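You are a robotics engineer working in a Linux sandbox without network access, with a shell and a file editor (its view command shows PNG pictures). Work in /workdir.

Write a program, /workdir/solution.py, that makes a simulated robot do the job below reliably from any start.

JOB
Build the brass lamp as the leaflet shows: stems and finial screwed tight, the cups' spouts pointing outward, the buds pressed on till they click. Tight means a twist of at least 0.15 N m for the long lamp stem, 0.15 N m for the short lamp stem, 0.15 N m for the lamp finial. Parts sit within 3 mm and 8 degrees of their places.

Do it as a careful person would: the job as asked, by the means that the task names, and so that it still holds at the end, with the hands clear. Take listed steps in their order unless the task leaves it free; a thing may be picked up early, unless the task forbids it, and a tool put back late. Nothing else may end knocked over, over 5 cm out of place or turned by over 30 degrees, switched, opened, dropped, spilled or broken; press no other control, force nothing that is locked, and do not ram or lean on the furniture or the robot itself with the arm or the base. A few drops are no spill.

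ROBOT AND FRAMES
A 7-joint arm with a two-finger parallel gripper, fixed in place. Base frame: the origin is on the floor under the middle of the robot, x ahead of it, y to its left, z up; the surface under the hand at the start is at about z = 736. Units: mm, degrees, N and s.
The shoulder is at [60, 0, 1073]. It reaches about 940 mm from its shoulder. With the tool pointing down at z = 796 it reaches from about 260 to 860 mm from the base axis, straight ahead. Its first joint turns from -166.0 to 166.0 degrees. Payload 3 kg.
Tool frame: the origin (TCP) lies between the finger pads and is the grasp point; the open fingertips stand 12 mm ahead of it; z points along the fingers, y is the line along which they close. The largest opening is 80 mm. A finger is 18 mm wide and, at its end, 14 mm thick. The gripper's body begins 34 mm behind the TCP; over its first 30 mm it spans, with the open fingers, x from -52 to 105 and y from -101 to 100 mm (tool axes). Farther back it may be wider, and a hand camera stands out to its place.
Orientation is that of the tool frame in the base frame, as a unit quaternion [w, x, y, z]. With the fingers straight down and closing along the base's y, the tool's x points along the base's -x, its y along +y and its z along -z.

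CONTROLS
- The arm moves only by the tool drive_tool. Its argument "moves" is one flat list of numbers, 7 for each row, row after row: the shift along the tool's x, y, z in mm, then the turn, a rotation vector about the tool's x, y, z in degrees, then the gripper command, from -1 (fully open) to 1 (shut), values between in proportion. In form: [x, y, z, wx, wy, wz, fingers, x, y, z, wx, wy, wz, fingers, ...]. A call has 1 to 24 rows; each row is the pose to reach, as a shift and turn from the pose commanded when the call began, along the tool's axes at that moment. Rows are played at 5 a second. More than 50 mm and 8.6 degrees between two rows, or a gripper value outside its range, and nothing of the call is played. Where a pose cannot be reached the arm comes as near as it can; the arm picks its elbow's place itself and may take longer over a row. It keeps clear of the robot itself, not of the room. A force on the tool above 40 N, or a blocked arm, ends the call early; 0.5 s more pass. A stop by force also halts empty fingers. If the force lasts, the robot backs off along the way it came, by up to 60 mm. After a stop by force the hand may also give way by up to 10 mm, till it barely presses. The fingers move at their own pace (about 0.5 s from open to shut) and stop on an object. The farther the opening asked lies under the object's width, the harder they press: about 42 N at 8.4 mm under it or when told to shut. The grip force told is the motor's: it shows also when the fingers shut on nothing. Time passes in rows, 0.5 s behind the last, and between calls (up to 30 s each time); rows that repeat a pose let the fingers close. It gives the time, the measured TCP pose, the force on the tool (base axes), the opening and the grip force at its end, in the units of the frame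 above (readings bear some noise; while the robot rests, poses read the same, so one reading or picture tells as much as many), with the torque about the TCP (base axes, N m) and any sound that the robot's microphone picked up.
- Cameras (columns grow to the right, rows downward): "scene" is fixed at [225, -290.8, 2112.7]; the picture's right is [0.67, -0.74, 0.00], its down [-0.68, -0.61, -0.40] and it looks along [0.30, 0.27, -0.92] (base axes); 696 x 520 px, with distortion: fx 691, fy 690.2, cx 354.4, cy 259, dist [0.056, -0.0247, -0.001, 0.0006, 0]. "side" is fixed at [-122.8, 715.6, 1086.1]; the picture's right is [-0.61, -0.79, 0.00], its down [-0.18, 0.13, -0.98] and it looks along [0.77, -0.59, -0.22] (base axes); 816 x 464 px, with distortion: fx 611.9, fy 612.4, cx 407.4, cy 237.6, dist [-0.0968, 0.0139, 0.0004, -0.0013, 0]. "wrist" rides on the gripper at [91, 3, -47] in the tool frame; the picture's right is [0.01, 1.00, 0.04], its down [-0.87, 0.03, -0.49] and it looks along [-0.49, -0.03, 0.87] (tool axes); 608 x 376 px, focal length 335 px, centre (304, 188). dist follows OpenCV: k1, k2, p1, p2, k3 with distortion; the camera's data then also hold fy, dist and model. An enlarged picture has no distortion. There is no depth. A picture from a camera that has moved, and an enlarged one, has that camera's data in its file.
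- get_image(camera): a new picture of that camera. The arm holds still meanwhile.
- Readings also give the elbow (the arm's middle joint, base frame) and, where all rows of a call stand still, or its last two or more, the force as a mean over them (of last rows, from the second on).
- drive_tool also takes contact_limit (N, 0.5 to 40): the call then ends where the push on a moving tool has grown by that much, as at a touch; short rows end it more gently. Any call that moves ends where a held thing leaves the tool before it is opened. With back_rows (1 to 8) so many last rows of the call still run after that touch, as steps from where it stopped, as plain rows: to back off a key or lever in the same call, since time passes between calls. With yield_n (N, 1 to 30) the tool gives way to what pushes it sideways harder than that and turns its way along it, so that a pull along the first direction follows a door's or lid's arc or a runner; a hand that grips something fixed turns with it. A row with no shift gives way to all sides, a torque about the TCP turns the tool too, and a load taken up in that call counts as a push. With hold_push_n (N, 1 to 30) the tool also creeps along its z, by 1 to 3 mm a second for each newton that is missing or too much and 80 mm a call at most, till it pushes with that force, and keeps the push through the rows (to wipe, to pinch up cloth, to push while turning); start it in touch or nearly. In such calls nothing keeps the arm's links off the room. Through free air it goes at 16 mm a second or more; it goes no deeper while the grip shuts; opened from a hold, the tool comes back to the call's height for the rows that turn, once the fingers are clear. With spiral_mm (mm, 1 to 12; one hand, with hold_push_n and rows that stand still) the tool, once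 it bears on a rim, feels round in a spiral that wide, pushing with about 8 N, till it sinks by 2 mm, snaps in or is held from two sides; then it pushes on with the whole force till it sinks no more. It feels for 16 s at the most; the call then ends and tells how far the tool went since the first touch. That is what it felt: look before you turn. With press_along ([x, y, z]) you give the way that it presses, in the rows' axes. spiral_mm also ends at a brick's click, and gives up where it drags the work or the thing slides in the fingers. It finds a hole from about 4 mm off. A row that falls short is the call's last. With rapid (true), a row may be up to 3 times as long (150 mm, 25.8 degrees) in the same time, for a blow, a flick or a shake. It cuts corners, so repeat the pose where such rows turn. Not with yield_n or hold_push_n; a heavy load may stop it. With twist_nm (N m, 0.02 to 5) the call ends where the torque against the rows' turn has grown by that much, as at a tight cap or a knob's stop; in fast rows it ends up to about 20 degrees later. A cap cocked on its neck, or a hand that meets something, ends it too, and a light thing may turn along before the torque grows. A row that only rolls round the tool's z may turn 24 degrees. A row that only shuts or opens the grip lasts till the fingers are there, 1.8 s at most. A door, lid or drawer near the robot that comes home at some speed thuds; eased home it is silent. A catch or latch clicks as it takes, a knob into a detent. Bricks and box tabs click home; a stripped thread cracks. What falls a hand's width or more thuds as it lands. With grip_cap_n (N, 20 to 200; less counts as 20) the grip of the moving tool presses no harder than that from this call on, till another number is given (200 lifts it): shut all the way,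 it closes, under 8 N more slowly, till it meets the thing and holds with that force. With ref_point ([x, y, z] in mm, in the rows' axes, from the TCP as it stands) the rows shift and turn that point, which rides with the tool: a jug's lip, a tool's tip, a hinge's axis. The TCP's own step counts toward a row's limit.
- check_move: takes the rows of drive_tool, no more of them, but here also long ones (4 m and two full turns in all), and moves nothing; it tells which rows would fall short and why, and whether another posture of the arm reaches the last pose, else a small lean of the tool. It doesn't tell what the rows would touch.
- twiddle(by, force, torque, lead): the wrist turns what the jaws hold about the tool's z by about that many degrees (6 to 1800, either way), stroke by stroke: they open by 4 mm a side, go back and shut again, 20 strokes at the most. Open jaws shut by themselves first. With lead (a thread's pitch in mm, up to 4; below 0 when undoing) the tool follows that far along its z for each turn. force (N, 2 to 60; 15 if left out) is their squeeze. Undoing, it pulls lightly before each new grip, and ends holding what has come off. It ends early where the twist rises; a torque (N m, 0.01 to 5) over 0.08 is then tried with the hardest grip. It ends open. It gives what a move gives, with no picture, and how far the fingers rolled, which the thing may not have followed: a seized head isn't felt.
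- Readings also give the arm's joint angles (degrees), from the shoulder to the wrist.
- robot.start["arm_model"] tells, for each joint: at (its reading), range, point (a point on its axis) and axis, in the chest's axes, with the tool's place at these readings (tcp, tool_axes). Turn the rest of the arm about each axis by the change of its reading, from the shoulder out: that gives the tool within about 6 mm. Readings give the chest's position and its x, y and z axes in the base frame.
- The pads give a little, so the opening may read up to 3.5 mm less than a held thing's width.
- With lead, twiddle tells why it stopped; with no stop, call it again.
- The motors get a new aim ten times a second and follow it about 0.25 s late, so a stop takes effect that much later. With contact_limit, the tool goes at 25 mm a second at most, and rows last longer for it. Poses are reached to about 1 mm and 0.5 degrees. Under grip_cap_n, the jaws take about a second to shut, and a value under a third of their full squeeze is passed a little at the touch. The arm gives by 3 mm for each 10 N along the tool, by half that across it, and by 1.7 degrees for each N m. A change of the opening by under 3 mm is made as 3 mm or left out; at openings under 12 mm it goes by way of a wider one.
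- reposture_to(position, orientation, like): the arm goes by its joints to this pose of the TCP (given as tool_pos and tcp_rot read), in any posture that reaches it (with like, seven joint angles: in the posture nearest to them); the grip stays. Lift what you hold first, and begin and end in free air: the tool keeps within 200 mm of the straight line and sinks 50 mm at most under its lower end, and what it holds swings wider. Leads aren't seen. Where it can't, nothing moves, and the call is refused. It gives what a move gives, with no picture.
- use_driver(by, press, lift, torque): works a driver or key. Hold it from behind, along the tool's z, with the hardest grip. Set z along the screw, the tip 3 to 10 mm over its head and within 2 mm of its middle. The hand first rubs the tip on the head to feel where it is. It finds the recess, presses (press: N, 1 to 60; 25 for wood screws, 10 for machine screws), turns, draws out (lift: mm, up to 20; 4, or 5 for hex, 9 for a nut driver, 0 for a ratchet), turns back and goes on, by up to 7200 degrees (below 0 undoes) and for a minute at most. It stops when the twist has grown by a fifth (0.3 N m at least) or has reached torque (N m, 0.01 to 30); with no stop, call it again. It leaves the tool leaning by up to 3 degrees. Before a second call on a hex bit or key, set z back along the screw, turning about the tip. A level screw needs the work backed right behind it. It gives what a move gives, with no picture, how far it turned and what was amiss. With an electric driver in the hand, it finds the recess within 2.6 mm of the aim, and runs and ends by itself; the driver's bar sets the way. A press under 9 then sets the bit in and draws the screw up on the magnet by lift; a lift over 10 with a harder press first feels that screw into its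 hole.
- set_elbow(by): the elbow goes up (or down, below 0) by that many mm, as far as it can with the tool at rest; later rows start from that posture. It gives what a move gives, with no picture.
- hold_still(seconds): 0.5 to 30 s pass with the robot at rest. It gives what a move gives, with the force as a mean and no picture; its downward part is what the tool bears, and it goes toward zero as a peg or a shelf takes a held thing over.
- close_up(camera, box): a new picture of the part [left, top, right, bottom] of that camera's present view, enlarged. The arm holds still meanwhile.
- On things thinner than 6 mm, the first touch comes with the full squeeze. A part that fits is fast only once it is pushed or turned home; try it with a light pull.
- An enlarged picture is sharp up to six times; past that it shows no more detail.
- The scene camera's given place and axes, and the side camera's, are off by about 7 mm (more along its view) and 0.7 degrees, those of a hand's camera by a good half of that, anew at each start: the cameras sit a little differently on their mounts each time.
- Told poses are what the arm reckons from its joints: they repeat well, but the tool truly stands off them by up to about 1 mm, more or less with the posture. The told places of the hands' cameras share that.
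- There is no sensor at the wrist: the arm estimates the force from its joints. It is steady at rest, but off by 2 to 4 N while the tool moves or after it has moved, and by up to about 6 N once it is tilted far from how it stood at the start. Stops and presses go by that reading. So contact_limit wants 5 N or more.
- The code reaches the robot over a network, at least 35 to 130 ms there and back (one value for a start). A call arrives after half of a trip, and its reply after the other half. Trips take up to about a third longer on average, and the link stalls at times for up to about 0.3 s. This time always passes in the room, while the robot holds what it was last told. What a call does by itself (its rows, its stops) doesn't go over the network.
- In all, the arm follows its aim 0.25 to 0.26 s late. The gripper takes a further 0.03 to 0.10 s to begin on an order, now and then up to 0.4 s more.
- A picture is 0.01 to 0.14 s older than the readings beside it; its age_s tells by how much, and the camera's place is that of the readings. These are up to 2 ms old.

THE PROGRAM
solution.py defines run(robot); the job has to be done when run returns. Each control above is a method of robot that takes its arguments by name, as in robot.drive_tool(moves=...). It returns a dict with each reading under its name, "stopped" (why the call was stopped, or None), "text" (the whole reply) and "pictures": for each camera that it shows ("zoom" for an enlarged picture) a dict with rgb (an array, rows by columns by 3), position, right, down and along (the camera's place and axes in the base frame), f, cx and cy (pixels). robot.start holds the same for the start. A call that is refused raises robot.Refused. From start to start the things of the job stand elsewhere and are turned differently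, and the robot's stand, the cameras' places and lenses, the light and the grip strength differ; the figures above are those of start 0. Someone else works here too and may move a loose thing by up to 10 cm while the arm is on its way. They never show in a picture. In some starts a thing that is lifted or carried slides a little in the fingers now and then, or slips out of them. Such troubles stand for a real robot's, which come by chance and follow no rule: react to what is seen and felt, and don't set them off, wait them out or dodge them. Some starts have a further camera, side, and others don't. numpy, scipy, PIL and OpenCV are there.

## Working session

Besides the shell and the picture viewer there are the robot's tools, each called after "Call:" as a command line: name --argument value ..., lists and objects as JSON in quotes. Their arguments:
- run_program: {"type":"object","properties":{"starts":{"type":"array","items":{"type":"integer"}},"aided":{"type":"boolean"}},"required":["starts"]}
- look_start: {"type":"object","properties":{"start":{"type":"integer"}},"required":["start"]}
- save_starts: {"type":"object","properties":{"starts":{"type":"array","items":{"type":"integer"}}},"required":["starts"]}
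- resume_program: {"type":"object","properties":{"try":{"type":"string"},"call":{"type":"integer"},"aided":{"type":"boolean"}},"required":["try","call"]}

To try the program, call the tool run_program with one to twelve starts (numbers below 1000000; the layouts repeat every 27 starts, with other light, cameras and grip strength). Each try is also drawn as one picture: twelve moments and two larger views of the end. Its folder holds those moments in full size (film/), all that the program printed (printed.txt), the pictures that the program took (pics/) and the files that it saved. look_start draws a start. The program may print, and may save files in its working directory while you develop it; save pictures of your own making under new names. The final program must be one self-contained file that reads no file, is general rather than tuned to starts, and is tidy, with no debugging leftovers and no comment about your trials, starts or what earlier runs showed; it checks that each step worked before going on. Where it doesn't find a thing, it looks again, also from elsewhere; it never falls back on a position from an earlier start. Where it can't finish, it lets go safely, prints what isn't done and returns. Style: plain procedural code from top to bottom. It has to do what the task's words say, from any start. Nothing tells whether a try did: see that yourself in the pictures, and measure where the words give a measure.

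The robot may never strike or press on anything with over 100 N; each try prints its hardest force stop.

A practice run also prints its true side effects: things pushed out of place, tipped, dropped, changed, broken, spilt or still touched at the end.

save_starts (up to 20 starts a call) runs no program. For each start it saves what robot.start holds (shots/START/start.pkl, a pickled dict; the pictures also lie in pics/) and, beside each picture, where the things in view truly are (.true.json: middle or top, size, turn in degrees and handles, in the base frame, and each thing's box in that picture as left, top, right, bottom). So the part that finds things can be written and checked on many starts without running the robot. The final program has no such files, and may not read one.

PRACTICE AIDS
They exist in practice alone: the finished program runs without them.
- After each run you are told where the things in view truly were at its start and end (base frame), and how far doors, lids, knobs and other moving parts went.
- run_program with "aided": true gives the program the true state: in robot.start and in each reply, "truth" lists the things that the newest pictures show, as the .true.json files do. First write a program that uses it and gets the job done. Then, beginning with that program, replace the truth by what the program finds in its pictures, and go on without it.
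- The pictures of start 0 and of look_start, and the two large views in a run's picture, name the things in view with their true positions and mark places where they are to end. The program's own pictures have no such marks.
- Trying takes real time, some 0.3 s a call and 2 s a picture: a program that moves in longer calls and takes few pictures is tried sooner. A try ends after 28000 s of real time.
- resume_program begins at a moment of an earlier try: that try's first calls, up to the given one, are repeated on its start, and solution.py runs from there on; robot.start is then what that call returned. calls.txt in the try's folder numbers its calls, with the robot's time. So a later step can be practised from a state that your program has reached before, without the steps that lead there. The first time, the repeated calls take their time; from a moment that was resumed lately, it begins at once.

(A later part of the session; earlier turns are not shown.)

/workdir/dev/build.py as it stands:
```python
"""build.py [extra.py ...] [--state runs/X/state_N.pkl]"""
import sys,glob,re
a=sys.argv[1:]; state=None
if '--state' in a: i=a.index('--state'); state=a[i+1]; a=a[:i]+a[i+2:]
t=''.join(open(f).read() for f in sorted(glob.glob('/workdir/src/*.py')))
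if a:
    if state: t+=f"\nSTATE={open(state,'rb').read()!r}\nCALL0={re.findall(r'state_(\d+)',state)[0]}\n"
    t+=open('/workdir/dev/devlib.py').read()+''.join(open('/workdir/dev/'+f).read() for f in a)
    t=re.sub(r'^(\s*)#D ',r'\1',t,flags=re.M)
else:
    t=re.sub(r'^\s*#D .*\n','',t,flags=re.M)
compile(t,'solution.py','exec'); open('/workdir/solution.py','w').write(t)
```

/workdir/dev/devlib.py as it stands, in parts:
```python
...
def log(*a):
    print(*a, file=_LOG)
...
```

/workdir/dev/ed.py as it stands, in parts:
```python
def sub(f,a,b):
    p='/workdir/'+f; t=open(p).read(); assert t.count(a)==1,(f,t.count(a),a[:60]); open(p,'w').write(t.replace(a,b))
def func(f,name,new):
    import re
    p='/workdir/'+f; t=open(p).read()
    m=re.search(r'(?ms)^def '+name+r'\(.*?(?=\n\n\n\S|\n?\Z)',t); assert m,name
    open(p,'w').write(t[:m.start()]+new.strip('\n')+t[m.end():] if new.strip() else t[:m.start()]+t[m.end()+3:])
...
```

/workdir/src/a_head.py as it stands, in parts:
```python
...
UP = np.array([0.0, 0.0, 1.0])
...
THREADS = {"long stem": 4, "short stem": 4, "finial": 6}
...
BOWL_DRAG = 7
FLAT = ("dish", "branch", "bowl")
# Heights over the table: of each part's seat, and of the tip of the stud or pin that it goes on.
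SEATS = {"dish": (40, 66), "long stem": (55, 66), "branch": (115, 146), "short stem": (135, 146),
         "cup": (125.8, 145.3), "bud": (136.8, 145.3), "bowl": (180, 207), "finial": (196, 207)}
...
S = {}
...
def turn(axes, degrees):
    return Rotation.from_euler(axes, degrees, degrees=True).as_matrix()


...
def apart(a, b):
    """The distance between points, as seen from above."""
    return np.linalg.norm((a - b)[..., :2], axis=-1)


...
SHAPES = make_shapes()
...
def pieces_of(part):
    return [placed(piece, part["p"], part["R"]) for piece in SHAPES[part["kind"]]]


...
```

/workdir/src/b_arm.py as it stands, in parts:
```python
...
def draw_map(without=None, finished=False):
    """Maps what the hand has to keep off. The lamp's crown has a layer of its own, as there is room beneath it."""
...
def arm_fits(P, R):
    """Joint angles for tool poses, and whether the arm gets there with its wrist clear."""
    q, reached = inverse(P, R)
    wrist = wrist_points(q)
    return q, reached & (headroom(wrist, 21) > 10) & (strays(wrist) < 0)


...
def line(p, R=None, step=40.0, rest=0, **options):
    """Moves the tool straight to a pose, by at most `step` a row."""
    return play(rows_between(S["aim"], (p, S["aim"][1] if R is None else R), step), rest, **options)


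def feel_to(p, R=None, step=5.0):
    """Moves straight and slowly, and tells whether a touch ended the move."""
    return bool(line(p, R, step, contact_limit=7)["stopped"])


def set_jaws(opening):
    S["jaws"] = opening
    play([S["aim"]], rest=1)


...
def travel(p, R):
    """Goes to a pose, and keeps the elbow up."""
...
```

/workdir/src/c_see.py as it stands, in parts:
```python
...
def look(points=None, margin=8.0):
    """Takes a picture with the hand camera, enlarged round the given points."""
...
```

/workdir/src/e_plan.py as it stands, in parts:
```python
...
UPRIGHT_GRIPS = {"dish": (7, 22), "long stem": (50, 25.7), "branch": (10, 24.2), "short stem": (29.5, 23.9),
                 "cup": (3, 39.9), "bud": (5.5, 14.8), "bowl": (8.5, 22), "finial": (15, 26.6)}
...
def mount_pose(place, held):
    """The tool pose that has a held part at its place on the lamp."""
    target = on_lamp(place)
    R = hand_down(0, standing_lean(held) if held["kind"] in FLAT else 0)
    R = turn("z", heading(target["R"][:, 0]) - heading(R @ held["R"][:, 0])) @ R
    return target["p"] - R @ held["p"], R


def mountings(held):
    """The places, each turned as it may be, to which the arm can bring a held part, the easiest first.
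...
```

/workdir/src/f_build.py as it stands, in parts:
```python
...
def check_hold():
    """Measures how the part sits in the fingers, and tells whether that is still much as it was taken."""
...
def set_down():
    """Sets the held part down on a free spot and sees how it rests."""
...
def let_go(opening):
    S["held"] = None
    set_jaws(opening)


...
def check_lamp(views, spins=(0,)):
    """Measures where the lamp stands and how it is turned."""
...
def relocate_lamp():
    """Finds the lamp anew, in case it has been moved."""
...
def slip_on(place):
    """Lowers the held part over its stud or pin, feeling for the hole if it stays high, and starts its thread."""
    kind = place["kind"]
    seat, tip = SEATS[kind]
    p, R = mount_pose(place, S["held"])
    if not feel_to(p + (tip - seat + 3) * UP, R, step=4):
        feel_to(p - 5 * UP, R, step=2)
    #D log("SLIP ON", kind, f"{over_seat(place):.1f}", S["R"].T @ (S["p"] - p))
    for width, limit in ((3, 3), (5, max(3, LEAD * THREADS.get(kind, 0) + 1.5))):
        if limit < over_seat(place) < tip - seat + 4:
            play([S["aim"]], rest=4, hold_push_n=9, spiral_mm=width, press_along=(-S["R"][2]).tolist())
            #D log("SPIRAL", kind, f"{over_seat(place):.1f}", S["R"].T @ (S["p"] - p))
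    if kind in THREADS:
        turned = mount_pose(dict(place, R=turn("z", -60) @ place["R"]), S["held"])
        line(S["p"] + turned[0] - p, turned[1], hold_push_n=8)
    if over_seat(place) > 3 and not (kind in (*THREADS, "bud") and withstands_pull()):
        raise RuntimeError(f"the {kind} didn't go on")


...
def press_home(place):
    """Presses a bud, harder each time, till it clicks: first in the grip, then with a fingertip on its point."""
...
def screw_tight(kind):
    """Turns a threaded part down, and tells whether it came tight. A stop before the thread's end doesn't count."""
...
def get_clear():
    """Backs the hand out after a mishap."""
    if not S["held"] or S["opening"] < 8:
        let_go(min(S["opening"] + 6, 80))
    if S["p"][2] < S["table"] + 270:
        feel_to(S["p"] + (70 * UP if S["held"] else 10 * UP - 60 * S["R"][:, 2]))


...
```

```bash
cd /workdir && cat dev/c.sh; cat dev/reloc.py; python3 dev/reloc.py 033_start177 2>&1 | head -5; ls runs/033_start177 | head; grep -n -i 'left the\|thud' runs/033_start177/calls.txt | cut -c1-300 | head
```

```text
#!/bin/bash
# c.sh RUN FROM TO [width]: calls
awk -v a=$2 -v b=$3 '/^  #/{n=substr($1,2)+0} n>=a && n<=b' /workdir/runs/$1/log.txt | grep -v "get_image\|close_up" | sed 's/ T=\[[^]]*\]//; s/; the commanded pose is now the measured one//; s/drive_tool//; s/ mF=\[[^]]*\]//' | cut -c1-${4:-260}
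"""where in a run without log the lamp was looked for anew"""
import sys,glob,os,json,numpy as np
run=sys.argv[1]
L=[l.split() for l in open(f'/workdir/runs/{run}/calls.txt')]
calls=[int(l[0]) for l in L if l[3] in('get_image','close_up')]
files=sorted((f for f in glob.glob(f'/workdir/runs/{run}/pics/*.json') if not os.path.basename(f).startswith('000')),key=lambda f:int(os.path.basename(f).split('_')[0]))
last=0
for c,f in zip(calls,files):
    j=json.load(open(f)); pitch=np.degrees(np.arccos(-j['along'][2]))
    if abs(pitch-38)<1.2 and 1090<j['position'][2]<1145 and c>45:
        if c>last+10:
            print(c,os.path.basename(f),' '.join(f"{L[k][0]}:{float(L[k][1])-float(L[k-1][1]):.1f}{L[k][3][0].upper() if L[k][3]!='drive_tool' else ''}" for k in range(c-16,c)))
            print('   ',[os.path.basename(g)[:-5] for cc,g in zip(calls,files) if c-16<cc<c])
        last=c
91 110_wrist.json 76:0.1G 77:13.8 78:0.2G 79:1.0 80:0.2G 81:1.2 82:0.1G 83:1.3 84:2.9 85:1.2 86:2.0 87:2.9 88:1.2 89:3.4 90:2.6 91:0.1G
    ['092_wrist', '095_wrist', '097_wrist', '099_wrist']
202 235_wrist.json 187:0.2G 188:1.8 189:0.2G 190:1.8 191:0.2G 192:2.2 193:0.3G 194:1.8 195:0.2G 196:1.8 197:0.2G 198:1.9 199:0.1G 200:4.1 201:2.7 202:0.2G
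    ['218_wrist', '220_wrist', '223_wrist', '225_wrist', '227_wrist', '229_wrist', '231_wrist']
319 359_wrist.json 304:0.1G 305:1.9 306:0.1G 307:1.9 308:0.2G 309:2.2 310:0.2G 311:1.8 312:0.2G 313:1.8 314:0.2G 315:1.8 316:0.2G 317:4.1 318:2.3 319:0.1G
calls.txt
film
film.png
pics
printed.txt
solution.py
```

View /workdir/runs/033_start177/film.png

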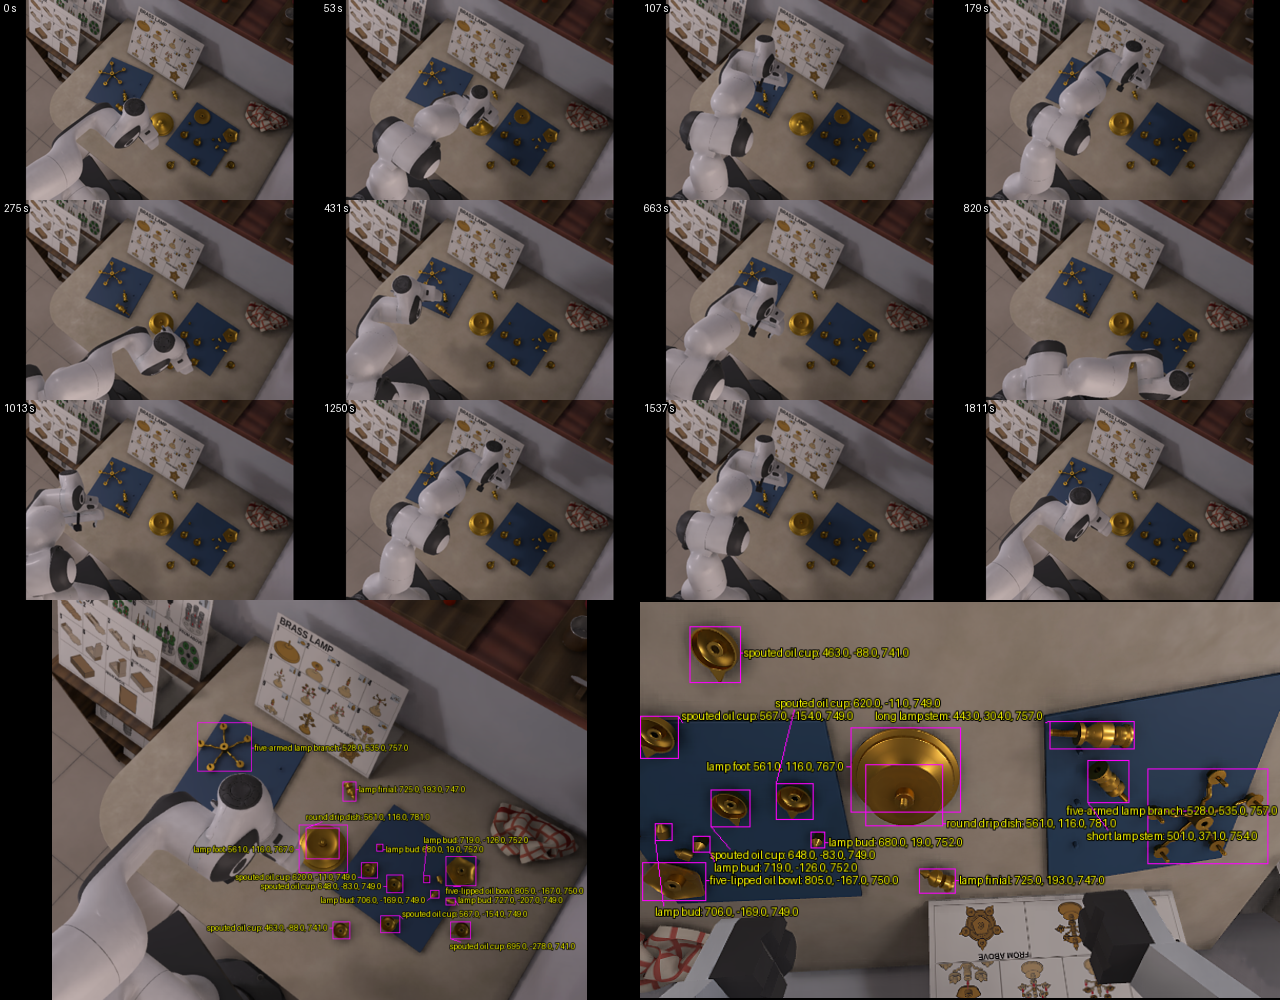

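```bash
cd /workdir && sed -n 74,96p runs/033_start177/calls.txt | cut -c1-200; ls runs/033_start177/pics | sort -n | sed -n '60,110p' | grep png | tr '\n' ' '; ls runs/033_start177/film; python3 - <<'E'
import cv2,glob,os,numpy as np
d='/workdir/runs/033_start177/pics/'
fs=sorted(glob.glob(d+'*.png'),key=lambda f:int(os.path.basename(f).split('_')[0]))
fs=[f for f in fs if 95<=int(os.path.basename(f).split('_')[0])<=118][:8]
print(fs)
ims=[cv2.resize(cv2.imread(f),(608,376)) for f in fs]
while len(ims)%2: ims.append(ims[-1]*0)
cv2.imwrite('/workdir/dev/m177.png',np.vstack([np.hstack(ims[i:i+2]) for i in range(0,len(ims),2)]))
E
```

```text
74 103.8 s get_image
75 106.9 s drive_tool
76 107.0 s get_image
77 120.8 s drive_tool
78 121.0 s get_image
79 122.0 s drive_tool
80 122.2 s get_image
81 123.4 s drive_tool
82 123.5 s get_image
83 124.8 s drive_tool
84 127.7 s drive_tool
85 128.9 s drive_tool
86 130.9 s drive_tool
87 133.8 s drive_tool
88 135.0 s drive_tool
89 138.4 s drive_tool
90 141.0 s drive_tool
91 141.1 s get_image
92 143.8 s drive_tool
93 143.9 s get_image
94 148.2 s drive_tool
95 148.4 s get_image
96 152.1 s drive_tool
072_wrist.png 077_wrist.png 079_wrist.png 082_wrist.png 084_wrist.png 087_wrist.png 089_wrist.png 092_wrist.png 095_wrist.png 097_wrist.png 099_wrist.png 110_wrist.png 113_wrist.png 115_wrist.png 118_wrist.png 120_wrist.png 123_wrist.png 125_wrist.png 127_wrist.png 129_wrist.png 134_wrist.png 136_wrist.png 138_wrist.png 141_wrist.png 143_wrist.png 145_wrist.png 00_0s.png
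01_53s.png
02_107s.png
03_179s.png
04_275s.png
05_431s.png
06_663s.png
07_820s.png
08_1013s.png
09_1250s.png
10_1537s.png
11_1811s.png
['/workdir/runs/033_start177/pics/095_wrist.png', '/workdir/runs/033_start177/pics/097_wrist.png', '/workdir/runs/033_start177/pics/099_wrist.png', '/workdir/runs/033_start177/pics/110_wrist.png', '/workdir/runs/033_start177/pics/113_wrist.png', '/workdir/runs/033_start177/pics/115_wrist.png', '/workdir/runs/033_start177/pics/118_wrist.png']
```

View /workdir/dev/m177.png

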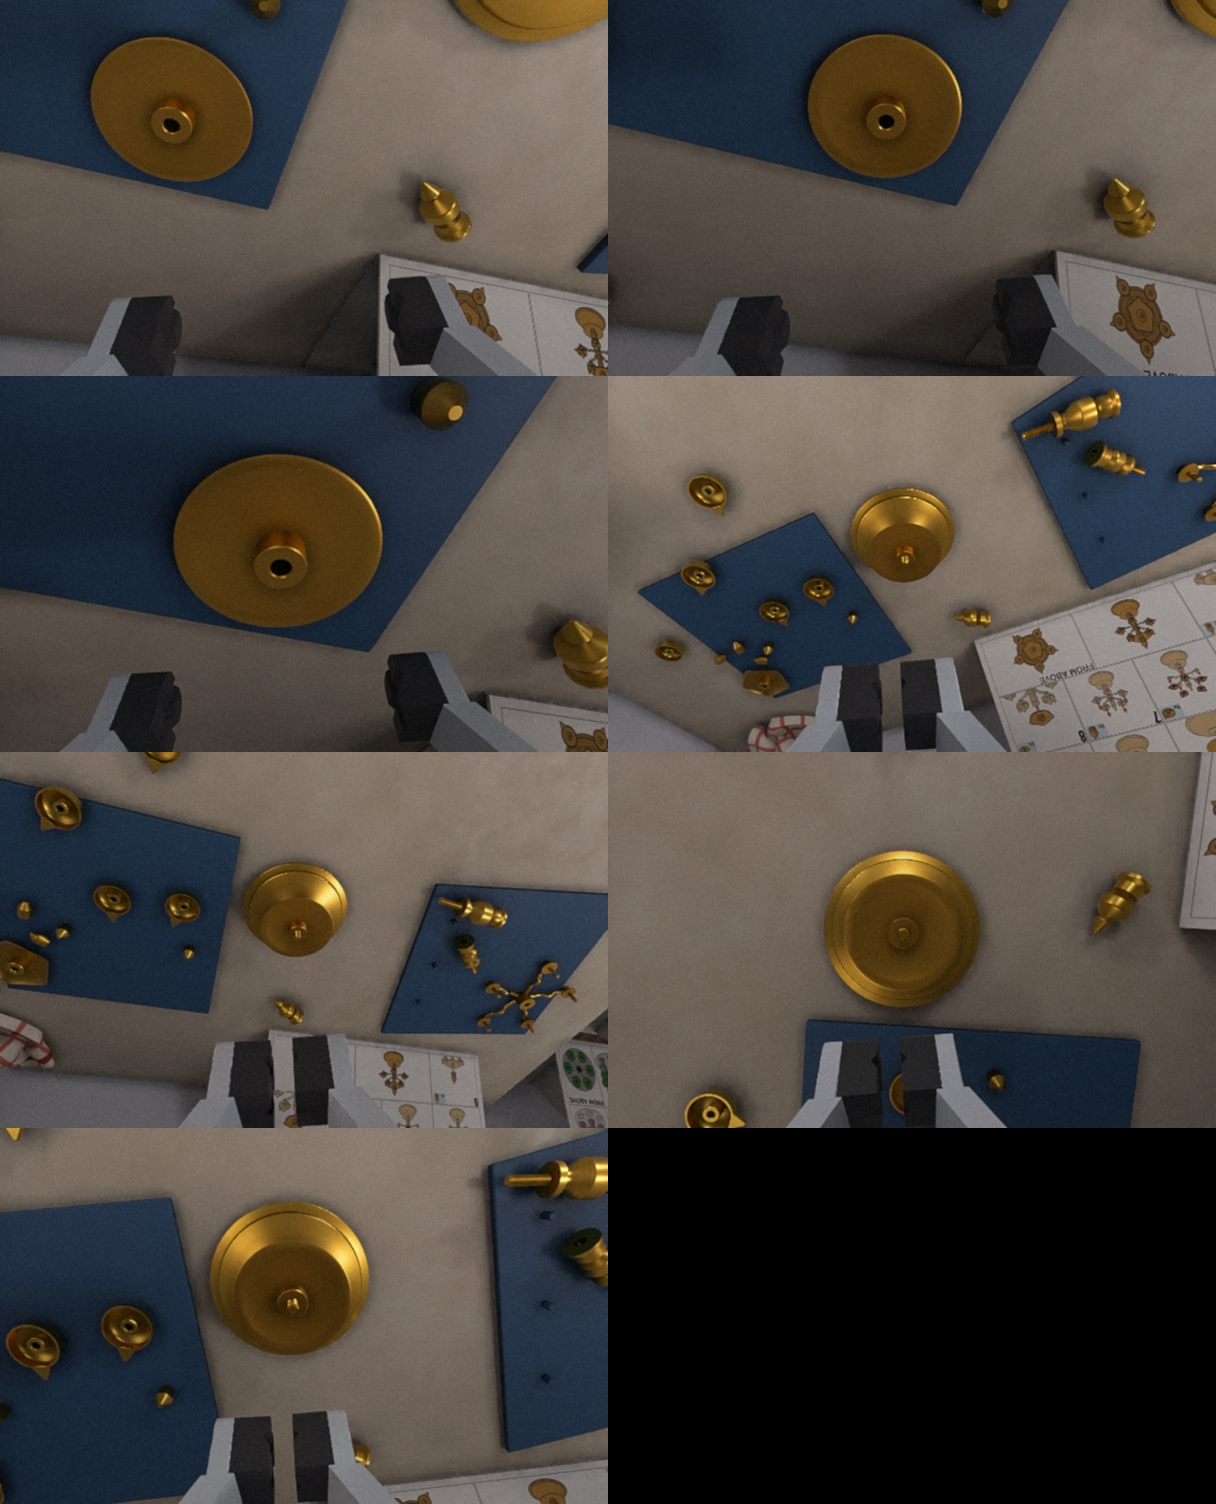

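```bash
cd /workdir && cat dev/ed.py; cat dev/devlib.py; cat dev/x9.py; sed -n '/^def record/,/^def true_up/p' src/f_build.py; sed -n '/^def recover/,/^def make_room/p' src/f_build.py; sed -n '/^def run/,$p' src/f_build.py; grep -n '#D' src/*.py | cut -c1-170
```

```text
def sub(f,a,b):
    p='/workdir/'+f; t=open(p).read(); assert t.count(a)==1,(f,t.count(a),a[:60]); open(p,'w').write(t.replace(a,b))
def func(f,name,new):
    import re
    p='/workdir/'+f; t=open(p).read()
    m=re.search(r'(?ms)^def '+name+r'\(.*?(?=\n\n\n\S|\n?\Z)',t); assert m,name
    open(p,'w').write(t[:m.start()]+new.strip('\n')+t[m.end():] if new.strip() else t[:m.start()]+t[m.end()+3:])
A,B,C,D,E,F=['src/'+n+'.py' for n in 'a_head b_arm c_see d_find e_plan f_build'.split()]


# ======== development only
import pickle, time, traceback
_LOG = open("log.txt", "w", buffering=1)
np.set_printoptions(precision=2, suppress=True, linewidth=200, legacy="1.25")
CAP = 3000
def log(*a):
    print(*a, file=_LOG)
class _Spy:
    def __init__(s, robot): s._r = robot; s.start = robot.start; s.Refused = robot.Refused; s.n = globals().get("CALL0", 0); s.truth = robot.start.get("truth"); s.t = 0
    def __getattr__(s, name):
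        def call(**kw):
            a = {k: v for k, v in kw.items() if k != "moves"}
            if "moves" in kw: a["n"] = len(kw["moves"]) // 7; a["to"] = [round(v, 1) for v in kw["moves"][-7:]]
            try: r = getattr(s._r, name)(**kw)
            except s._r.Refused as e:
                log("   REFUSED", name, a, e); raise
            s.n += 1; s.t = r.get("clock", s.t)
            if r.get("stopped"): r = dict(r, stopped=r["stopped"].replace("the force on the tool changed by as much as was asked; the commanded pose now lies on the row's line, as far along as","TOUCH"))
            if "box" in a: a["box"] = [int(v) for v in a["box"]]
            if "truth" in r: s.truth = r["truth"]
            skip = ("text", "pictures", "chest position", "chest axes", "elbow", "truth", "tcp_rot", "joints allow a turn about the tool's z of", "taken")
            short = {"tool_pos": "p", "ft_force": "F", "mean force": "mF", "wrist_torque": "T", "opening": "op", "grasp_force": "gf", "joint angles": "q", "clock": "t"}
            log(f"  #{s.n} {name}", " ".join(f"{k}={v}" for k, v in a.items()).replace(", ", ","), "->", " ".join(f"{short.get(k, k)}={[int(x) for x in v] if k == 'joint angles' else v}" for k, v in r.items() if k not in skip and v is not None and "of its own" not in k and not k.startswith("stopped in")).replace(", ", ","))
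            return r
        return call
NAMES = {"lamp foot": "foot", "round drip dish": "dish", "five-armed lamp branch": "branch", "five-lipped oil bowl": "bowl", "spouted oil cup": "cup", "long lamp stem": "long stem", "short lamp stem": "short stem", "lamp finial": "finial", "lamp bud": "bud"}
def truth(kind, cam=None):
    if cam: S["robot"].get_image(camera=cam)
    t = S["robot"].truth
    t = t["things"] if isinstance(t, dict) else t
    return [(x["centre"], x["yaw"], x["tilt"], x["foot_top_z"], {k: v for k, v in x.items() if k not in ("name", "centre", "size", "yaw", "tilt", "foot_top_z", "box")}) for x in t if NAMES.get(x["name"]) == kind]
def yaws():
    return [(truth(k) or [[0, None]])[0][1] for k in ("foot", "dish", "long stem", "branch", "short stem", "bowl", "finial")] if S["robot"].truth else ""
def side(P, size=120):
    c = S["sidecam"]; d = np.asarray(P, float) - c["position"]; z = d @ c["along"]
    u = np.array([d @ c["right"], d @ c["down"]]) / z * c["f"] + [c["cx"], c["cy"]]; h = size / 2 / z * c["f"]
    S["robot"].close_up(camera="side", box=np.clip([u[0] - h, u[1] - h, u[0] + h, u[1] + h], 0, [816, 464, 816, 464]).tolist())
import zlib
def dev_begin(robot):
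    S["robot"] = _Spy(robot)
    if "STATE" in globals():
        S.update(pickle.loads(zlib.decompress(STATE))); S["failed"] = [x for x in S["failed"] if isinstance(x, dict)]; note(robot.start)
        SHAPES["lamp"] = SHAPES["foot"] + [x for p in S["built"] for x in pieces_of(p)]
        S["off mats"] = distance_to(stamped([np.vstack([cell_places(S["floor"]), points_of(S["lamp"])])])); set_bounds(cell_places(S["off mats"] == 0))
        return True
    S["sidecam"] = {k: v for k, v in robot.start["pictures"].get("side", {}).items() if k != "rgb"}
def checkpoint():
    n = S["robot"].n
    open(f"state_{n}.pkl", "wb").write(zlib.compress(pickle.dumps({k: v for k, v in S.items() if k not in ("robot", "map", "off mats", "beyond")}))); log("CHECKPOINT", n, "built", len(S["built"]), f"cpu {time.process_time():.0f}")
def dev_end():
    if S["sidecam"] and S["lamp"]: side(S["lamp"]["p"] + 130 * UP, 300)

_plan_grasp, _advance, _plan_lamp_move = plan_grasp, advance, plan_lamp_move
def plan_grasp(part, finished=False, like=None): return _plan_grasp(part, False, like)
def plan_lamp_move():
    if not S.get("forced"): return _plan_lamp_move()
    S["forced"] = False
    L = S["lamp"]["p"]
    ghost = {"kind": "bud", "p": L + 110 * toward(bearing(L) + 180 * (reach_of(L) < 560)), "R": np.eye(3)}
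    S["parts"].append(ghost)
    try: return _plan_lamp_move()
    finally: forget(ghost)
def advance():
    done = len(S["built"])
    if S["calibrated"] and not S["stale"] and not S["upset"] and done == S["checked"]:
        k = int(S["lamp0"][0] // 7) % 4 if "lamp0" in S else S.setdefault("lamp0", S["lamp"]["p"].copy()) is None or int(S["lamp0"][0] // 7) % 4
        if done in ((0, 14), (2, 14), (0, 9), (4, 14))[k] and done not in S.setdefault("moves", []):
            S["moves"].append(done); S["forced"] = True; checkpoint()
            move_lamp()
    return _advance()
def record(built):
    S["built"] = built
    SHAPES["lamp"] = SHAPES["foot"] + [piece for place in built for piece in pieces_of(place)]


def mount():
    """Puts the held part on the lamp and makes it fast. Keeps hold of it if it has shifted in the fingers."""
    draw_map()
    places = mountings(S["held"])
    if not places:
        return
    place, kind = places[0], S["held"]["kind"]
    seat, tip = SEATS[kind]
    p, R = mount_pose(place, S["held"])
    above = p + (tip - seat + 75) * UP
    beside = [above + side * R[:, 1] for side in (120, -120) if kind in ("cup", "bud")]
    travel(min((q for q in beside if arm_fits(q, R)[1][0]), key=lambda q: apart(q, S["p"]), default=above), R)
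    if not check_hold():
        return
    line(above, R)
    views = [look()]
    check_lamp(views)
    p, R = mount_pose(place, S["held"])
    line(p + (tip - seat + 50) * UP, R, step=25)
    if feel_to(p + (tip - seat + 12) * UP, R):
        raise RuntimeError(f"the {kind} met something over the lamp")
    check_lamp(views + [look()])
    S["heard"] = ""
    slip_on(place)
    place = dict(place, held=S["held"], fast=True)
    if kind in THREADS:
        place["fast"] = screw_tight(kind)
        let_go(44)
    elif kind == "bud":
        place["fast"] = press_home(place)
    else:
        let_go(S["opening"] + 14)
    record(S["built"] + [place])
    line(S["aim"][0] + 70 * UP, step=20)


def measure_twists():
    """Measures from above by how much the cups and the bowl are turned amiss."""
    S["jaws"] = 80
    views = look_from_above()
    check_lamp(views, range(-36, 36, 4))
    for place in S["built"]:
        kind, others = place["kind"], [other for other in S["built"] if other is not place]
        if kind in ("cup", "bowl"):
            hide(views, S["parts"] + [on_lamp(other) for other in others] + [dict(S["lamp"], kind="foot")])
            measure = coverage if kind == "cup" else agreement
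            part = best_spin(on_lamp(place), views, range(0, PERIODS[kind], 6), measure)
            R = fit(SHAPES[kind], part["p"], part["R"], views, RESTING, (3, 2, 1.5, 1.5))[1]
            place["twist"] = wrap(heading(R[:, 0]) - heading(on_lamp(place)["R"][:, 0]), PERIODS[kind])
            #D log("   TWIST", kind, f"{place['twist']:.1f} cover {coverage(part, views):.0f}")
            if kind == "cup" and coverage(part, views) < 0:
                record(others)
                raise RuntimeError("a cup isn't on its arm")


def turn_back(place):
    """Takes a cup or the bowl where it sits, as it was held before, and turns it back by its twist."""
    p, R = mount_pose(place, place["held"])
    S["jaws"] = UPRIGHT_GRIPS[place["kind"]][1] + 12
    travel(p + 80 * UP, R)
    check_lamp([look()])
    p, R = mount_pose(place, place["held"])
    line(p + 40 * UP, R, step=20)
    if not feel_to(p + UP, R):
        opening = S["jaws"]
        set_jaws(0)
        p, R = mount_pose(dict(place, R=turn("z", -np.clip(place["twist"], -25, 25)) @ place["R"]), place["held"])
        line(p + UP, R, rest=1)
        set_jaws(opening)
    line(p + 70 * UP, step=20)


def true_up():
def recover():
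    """After a mishap: frees the hand, finds the lamp again and sets down what is still held."""
    get_clear()
    if S["calibrated"]:
        relocate_lamp()
    if S["held"]:
        set_down()
    S["upset"], S["stale"] = False, True


def make_room():
def run(robot):
    begin(robot)
    patience = PATIENCE
    while S["checked"] < len(STEPS) and patience > 0:
        done = len(S["built"])
        try:
            advance()
        except (RuntimeError, robot.Refused) as mishap:
            print("Trying again:", mishap)
            #D log("MISHAP", mishap, [f.name for f in traceback.extract_tb(mishap.__traceback__)][2:])
            S["failed"] += [S["goal"]] if S["goal"] else []
            S["upset"], S["goal"] = True, None
        patience = PATIENCE if len(S["built"]) > done else patience - (3 if S["upset"] else 1)
        #D if S["robot"].t > CAP: break
    try:
        withdraw()
    except (RuntimeError, robot.Refused) as mishap:
        print("The hand stays where it is:", mishap)
    print("Not done: " + "; ".join(shortcomings()) if shortcomings() else "The lamp is built.")
    #D dev_end()
src/b_arm.py:296:        #D log("NOTE unwind", S["q"].round())
src/c_see.py:25:    #D view["tool"] = (S["p"], S["R"])
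src/d_find.py:97:    #D S["dbg"] = []
src/d_find.py:111:        #D S["dbg"].append((len(sheet), round(np.degrees(np.arcsin(normal[2]))), round(np.ptp(spread)), round(sheet[:, 2].max() - S["table"])))
src/d_find.py:231:                #D log("forget", part["kind"], part["p"], f"tilt {tilt_of(part['R']):.0f} score {part['score']:.2f}")
src/d_find.py:260:    #D log("  recognise", patch["place"].round(), [(p["kind"], round(tilt_of(p["R"])), round(float(p["score"]), 2)) for p in found], len(views))
src/d_find.py:363:    #D log("TOUCHED", touched, f"{height:.1f} seen {S['lamp']['p'][2]:.1f}")
src/d_find.py:380:    #D log("calibrated", lamp["p"], S["fix"][:3], np.degrees(S["fix"][3:]), np.array([agreement(lamp, [view]) for view in views]))
src/d_find.py:386:    #D log("calibrated again", lamp["p"], S["fix"][:3], np.degrees(S["fix"][3:]), np.array([agreement(lamp, [view]) for view in views]))
src/d_find.py:428:    #D log("STOCK", missing(), *[f"\n   {p['kind']} {p['p']} r={reach_of(p['p']):.0f} tilt={tilt_of(p['R']):.0f} {p['score']:.2f}" for p in S["parts"]])
src/d_find.py:434:    #D log("puzzles", puzzles)
src/f_build.py:37:        #D log("PICK", part["kind"], part["p"], f"tilt {tilt_of(part['R']):.0f} score {part['score']:.2f}", grasp and {k: v for k, v in grasp.items() if
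src/f_build.py:41:            #D log("NOTE carried over", shift.round(1))
src/f_build.py:93:        #D log("HOLD", before["kind"], S["R"].T @ (middle_of(part) - middle_of(before)), S["R"].T @ Rotation.from_matrix(part["R"] @ before["R"].T).as_r
src/f_build.py:128:    #D log("SET DOWN", part["kind"], {k: v for k, v in option.items() if k != "R"}, "lean", 180 - tilt_of(R), "tilt", tilt_of(R @ S["held"]["R"]))
src/f_build.py:131:    #D log("   touch", S["p"] - p)
src/f_build.py:156:    #D log("LAMP", p, p - S["lamp"]["p"], f"turn {wrap(heading(lamp['R'][:, 0]) - heading(S['lamp']['R'][:, 0])):.1f} score {agreement(lamp, views):.2f
src/f_build.py:197:    #D log("NOTE move lamp", (spot - S["lamp"]["p"]).round(), lift)
src/f_build.py:237:    #D log("SLIP ON", kind, f"{over_seat(place):.1f}", S["R"].T @ (S["p"] - p))
src/f_build.py:241:            #D log("SPIRAL", kind, f"{over_seat(place):.1f}", S["R"].T @ (S["p"] - p))
src/f_build.py:258:    #D log("PRESSED", f"{over_seat(place):.1f}", S["heard"])
src/f_build.py:276:    #D log("CAUGHT", kind, yaws())
src/f_build.py:342:            #D log("   TWIST", kind, f"{place['twist']:.1f} cover {coverage(part, views):.0f}")
src/f_build.py:393:    #D if dev_begin(robot): return
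src/f_build.py:430:        #D checkpoint()
src/f_build.py:434:    #D checkpoint()
src/f_build.py:480:            #D log("MISHAP", mishap, [f.name for f in traceback.extract_tb(mishap.__traceback__)][2:])
src/f_build.py:484:        #D if S["robot"].t > CAP: break
src/f_build.py:490:    #D dev_end()
```

```bash
cd /workdir/dev && cat > e14.py <<'E'
from ed import *
func(F,'record','''
def record(built):
    S["built"], S["target"] = built, None
    SHAPES["lamp"] = SHAPES["foot"] + [piece for place in built for piece in pieces_of(place)]


def make_fast(place):
    """Slips the held part on, screws or presses it home if it is of such a kind, and leaves it."""
    kind, S["heard"] = place["kind"], ""
    slip_on(place)
    place = dict(place, held=S["held"], fast=True)
    if kind in THREADS:
        place["fast"] = screw_tight(kind)
        let_go(44)
    elif kind == "bud":
        place["fast"] = press_home(place)
    else:
        let_go(S["opening"] + 14)
    record(S["built"] + [place])
    line(S["aim"][0] + 70 * UP, step=20)
''')
func(F,'mount','''
def mount():
    """Puts the held part on the lamp. Keeps hold of it if it has shifted in the fingers."""
    draw_map()
    places = mountings(S["held"])
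    if not places:
        return
    place, kind = places[0], S["held"]["kind"]
    S["target"] = dict(place, held=S["held"])
    seat, tip = SEATS[kind]
    p, R = mount_pose(place, S["held"])
    above = p + (tip - seat + 75) * UP
    beside = [above + side * R[:, 1] for side in (120, -120) if kind in ("cup", "bud")]
    travel(min((q for q in beside if arm_fits(q, R)[1][0]), key=lambda q: apart(q, S["p"]), default=above), R)
    if not check_hold():
        return
    line(above, R)
    views = [look()]
    check_lamp(views)
    p, R = mount_pose(place, S["held"])
    line(p + (tip - seat + 50) * UP, R, step=25)
    if feel_to(p + (tip - seat + 12) * UP, R):
        raise RuntimeError(f"the {kind} met something over the lamp")
    check_lamp(views + [look()])
    make_fast(place)


def take_hold(place):
    """Shuts the fingers on a loose part on the lamp, as it was held before, and tells whether they found it there."""
    kind = place["kind"]
    width = UPRIGHT_GRIPS[kind][1]
    p, R = mount_pose(place, place["held"])
    S["jaws"] = width + 12
    travel(p + 80 * UP, R)
    check_lamp([look()])
    p, R = mount_pose(place, place["held"])
    if feel_to(p + (5 if kind in FASTENED else 1) * UP, R):
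        return False
    set_jaws(0)
    #D log("NOTE take hold", kind, S["opening"])
    return abs(S["opening"] - width) < 5


def leave_it():
    let_go(min(S["opening"] + 12, 80))
    line(S["aim"][0] + 70 * UP, step=20)


def reclaim(place):
    """Feels for a lost part at the place that it was bound for, and makes it fast if it has come to sit there."""
    S["target"] = None
    if take_hold(place):
        S["held"], S["target"] = place["held"], place
        make_fast(place)
    else:
        leave_it()
''')
func(F,'turn_back','''
def turn_back(place):
    """Turns a cup or the bowl back by its twist."""
    if take_hold(place):
        p, R = mount_pose(dict(place, R=turn("z", -np.clip(place["twist"], -25, 25)) @ place["R"]), place["held"])
        line(p + UP, R, rest=1)
    leave_it()
''')
sub(F,'(kind in (*THREADS, "bud") and','(kind in FASTENED and')
sub(A,'FLAT = ("dish", "branch", "bowl")\n','FLAT = ("dish", "branch", "bowl")\nFASTENED = (*THREADS, "bud")\n')
func(F,'recover','''
def recover():
    """After a mishap: frees the hand, finds the lamp again, and sets down what is still held or feels for it."""
    get_clear()
    if S["calibrated"]:
        relocate_lamp()
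    if S["held"]:
        set_down()
    elif S["target"]:
        reclaim(S["target"])
    S["upset"], S["stale"] = False, True
''')
E
python3 e14.py && sed -n '/^def screw_tight/,/^def record/p' ../src/f_build.py && sed -n '/^def begin/,/^def recover/p' ../src/f_build.py; grep -h "set_jaws\|to=\[.*,1.0\] ->" ../runs/028_start166/log.txt | head -0; grep -h -B1 -A3 "TWIST cup" ../runs/028_start166/log.txt | head -5 | cut -c1-200
```

```text
def screw_tight(kind):
    """Turns a threaded part down, and tells whether it came tight. A stop before the thread's end doesn't count."""
    play([S["aim"]], rest=5, hold_push_n=3)
    S["held"], rolled = None, 0
    #D log("CAUGHT", kind, yaws())
    for _ in range(6):
        reply = note(S["robot"].twiddle(by=1800, torque=0.25, lead=LEAD))
        rolled += reply["fingers rolled"]
        if S["opening"] < 8:
            raise RuntimeError(f"the {kind} came off its stud")
        if "torque" in (reply["stopped"] or "") and rolled > 360 * THREADS[kind] - 220:
            note(S["robot"].twiddle(by=20, force=60, torque=0.35, lead=LEAD))
            return True
    return False


def record(built):
def begin(robot):
    S.update(robot=robot, heard="", held=None, jaws=80, table=740.0, lamp=None, parts=[], goal=None, failed=[],
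             checked=0, leeway=LEEWAY, stale=True, upset=False, calibrated=False)
    S.update({name: blank() for name in ("floor", "blue", "pegs", "leaflets", "off mats")})
    record([])
    note(robot.start)
    #D if dev_begin(robot): return
    learn_arm(robot.start)
    learn_camera(robot.start["pictures"]["wrist"])
    glimpse_mats(robot.start["pictures"]["scene"])


def recover():
LAMP [467.24 499.72 749.29] [-0.23 -0.55 -0.21] turn -0.2 score 0.88
   TWIST cup 0.3 cover 3148
   TWIST cup 0.6 cover 3636
   TWIST cup 1.0 cover 3039
   TWIST cup -0.3 cover 2669
```

```bash
cd /workdir && python3 - <<'E'
import glob,re
for f in sorted(glob.glob('runs/0[12]*/log.txt')+glob.glob('runs/03*/log.txt')):
    L=open(f).read().splitlines(); tab=None; pick=None
    for i,l in enumerate(L):
        if l.startswith('TOUCHED'): tab=float(l.split()[2])
        if l.startswith('MISHAP') and 'left the fingers' in l:
            c=[x for x in L[max(0,i-6):i] if x.startswith('  #')][-1]
            z=float(re.search(r' p=\[[^,]*,[^,]*,([^\]]*)\]',c).group(1))
            print(f[5:-8],l[11:90],round(z-(tab or 740)))
E
```

```text
014_start4 dish left the fingers Traceback (most recent call last): 87
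014_start7 bud left the fingers Traceback (most recent call last): 100
014_start7 bud left the fingers Traceback (most recent call last): 129
014_start7 bud left the fingers Traceback (most recent call last): 106
014_start7 bud left the fingers Traceback (most recent call last): 72
015_start102 finial left the fingers ['recover', 'relocate_lamp', 'look_from_above', 'go_and 300
015_start107 bud left the fingers ['pick_up', 'play'] 113
015_start107 bud left the fingers ['pick_up', 'play'] 134
017_start111 bud left the fingers ['pick_up', 'play'] 142
017_start111 bud left the fingers ['pick_up', 'play'] 116
017_start112 long stem left the fingers ['pick_up', 'play'] 114
017_start114 cup left the fingers ['pick_up', 'play'] 115
017_start115 dish left the fingers ['pick_up', 'play'] 104
017_start115 branch left the fingers ['pick_up', 'play'] 101
017_start115 bowl left the fingers ['set_down', 'travel', 'play'] 119
017_start117 dish left the fingers ['pick_up', 'play'] 97
017_start118 branch left the fingers ['pick_up', 'play'] 101
020_start123 cup left the fingers ['pick_up', 'play'] 111
020_start123 cup left the fingers ['set_down', 'travel', 'play'] 117
020_start127 cup left the fingers ['pick_up', 'play'] 125
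020_start127 bud left the fingers ['pick_up', 'play'] 109
024_start132 bud left the fingers ['pick_up', 'play'] 122
024_start134 short stem left the fingers ['pick_up', 'play'] 128
024_start137 cup left the fingers ['pick_up', 'play'] 143
024_start137 bud left the fingers ['pick_up', 'play'] 116
024_start137 bud left the fingers ['pick_up', 'play'] 141
024_start139 branch left the fingers ['pick_up', 'play'] 97
024_start139 cup left the fingers ['pick_up', 'play'] 117
024_start140 short stem left the fingers ['pick_up', 'play'] 149
026_start139 finial left the fingers ['pick_up', 'play'] 103
026_start143 cup left the fingers ['pick_up', 'play'] 99
026_start143 bud left the fingers ['pick_up', 'play'] 106
026_start144 dish left the fingers ['pick_up', 'play'] 152
026_start145 long stem left the fingers ['pick_up', 'play'] 162
026_start145 cup left the fingers ['pick_up', 'play'] 140
026_start145 bud left the fingers ['pick_up', 'play'] 117
026_start150 bud left the fingers ['pick_up', 'play'] 131
026_start150 bud left the fingers ['pick_up', 'play'] 117
028_start156 long stem left the fingers ['pick_up', 'play'] 167
028_start160 cup left the fingers ['pick_up', 'play'] 140
028_start160 bud left the fingers ['pick_up', 'play'] 109
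028_start167 cup left the fingers ['pick_up', 'play'] 120
028_start168 bud left the fingers ['pick_up', 'play'] 112
028_start169 short stem left the fingers ['pick_up', 'play'] 133
028_start169 bud left the fingers ['set_down', 'travel', 'play'] 112
028_start170 bud left the fingers ['pick_up', 'play'] 118
028_start170 bowl left the fingers ['pick_up', 'play'] 107
028_start172 finial left the fingers ['pick_up', 'play'] 108
029_start172 bud left the fingers ['advance', 'pick_up', 'play'] 100
029_start172 bud left the fingers ['advance', 'pick_up', 'play'] 109
032_start162 finial left the fingers ['advance', 'pick_up', 'play'] 99
032_start169 dish left the fingers ['advance', 'pick_up', 'play'] 92
032_start169 cup left the fingers ['advance', 'pick_up', 'play'] 144
032_start172 dish left the fingers ['advance', 'pick_up', 'play'] 115
032_start172 bud left the fingers ['advance', 'pick_up', 'play'] 113
```

```bash
cd /workdir && cat > dev/x10.py <<'E'

_make_fast = make_fast
_ALL = tuple(SEATS)
_MODES = {(561,116): (0, ()), (564,390): (3, _ALL), (211,625): (3, _ALL), (609,83): (-2, _ALL), (541,21): (12, _ALL), (585,42): (12, _ALL),
          (326,627): (75, ("dish", "cup")), (531,319): (75, ("long stem", "bud")), (527,431): (75, ("branch", "finial")),
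          (536,184): (75, ("short stem", "bowl")), (598,397): (50, ("cup", "bowl")), (496,443): (50, ("dish", "bud", "finial"))}
def make_fast(place):
    h, kinds = _MODES[min(_MODES, key=lambda k: np.hypot(*(S["lamp"]["p"][:2] - k)))]
    kind = place["kind"]
    if kind in kinds and kind not in S.setdefault("dropped", []):
        S["dropped"].append(kind)
        seat, tip = SEATS[kind]
        p, R = mount_pose(place, S["held"])
        feel_to(p + (tip - seat + h) * UP, R, step=4)
        log("NOTE forced drop", kind, h)
        held = S["held"]; let_go(S["opening"] + 8)
        raise RuntimeError(f"the {kind} was let go for a test")
    _make_fast(place)
E
python3 dev/build.py x10.py
```

```text
(no output)
```

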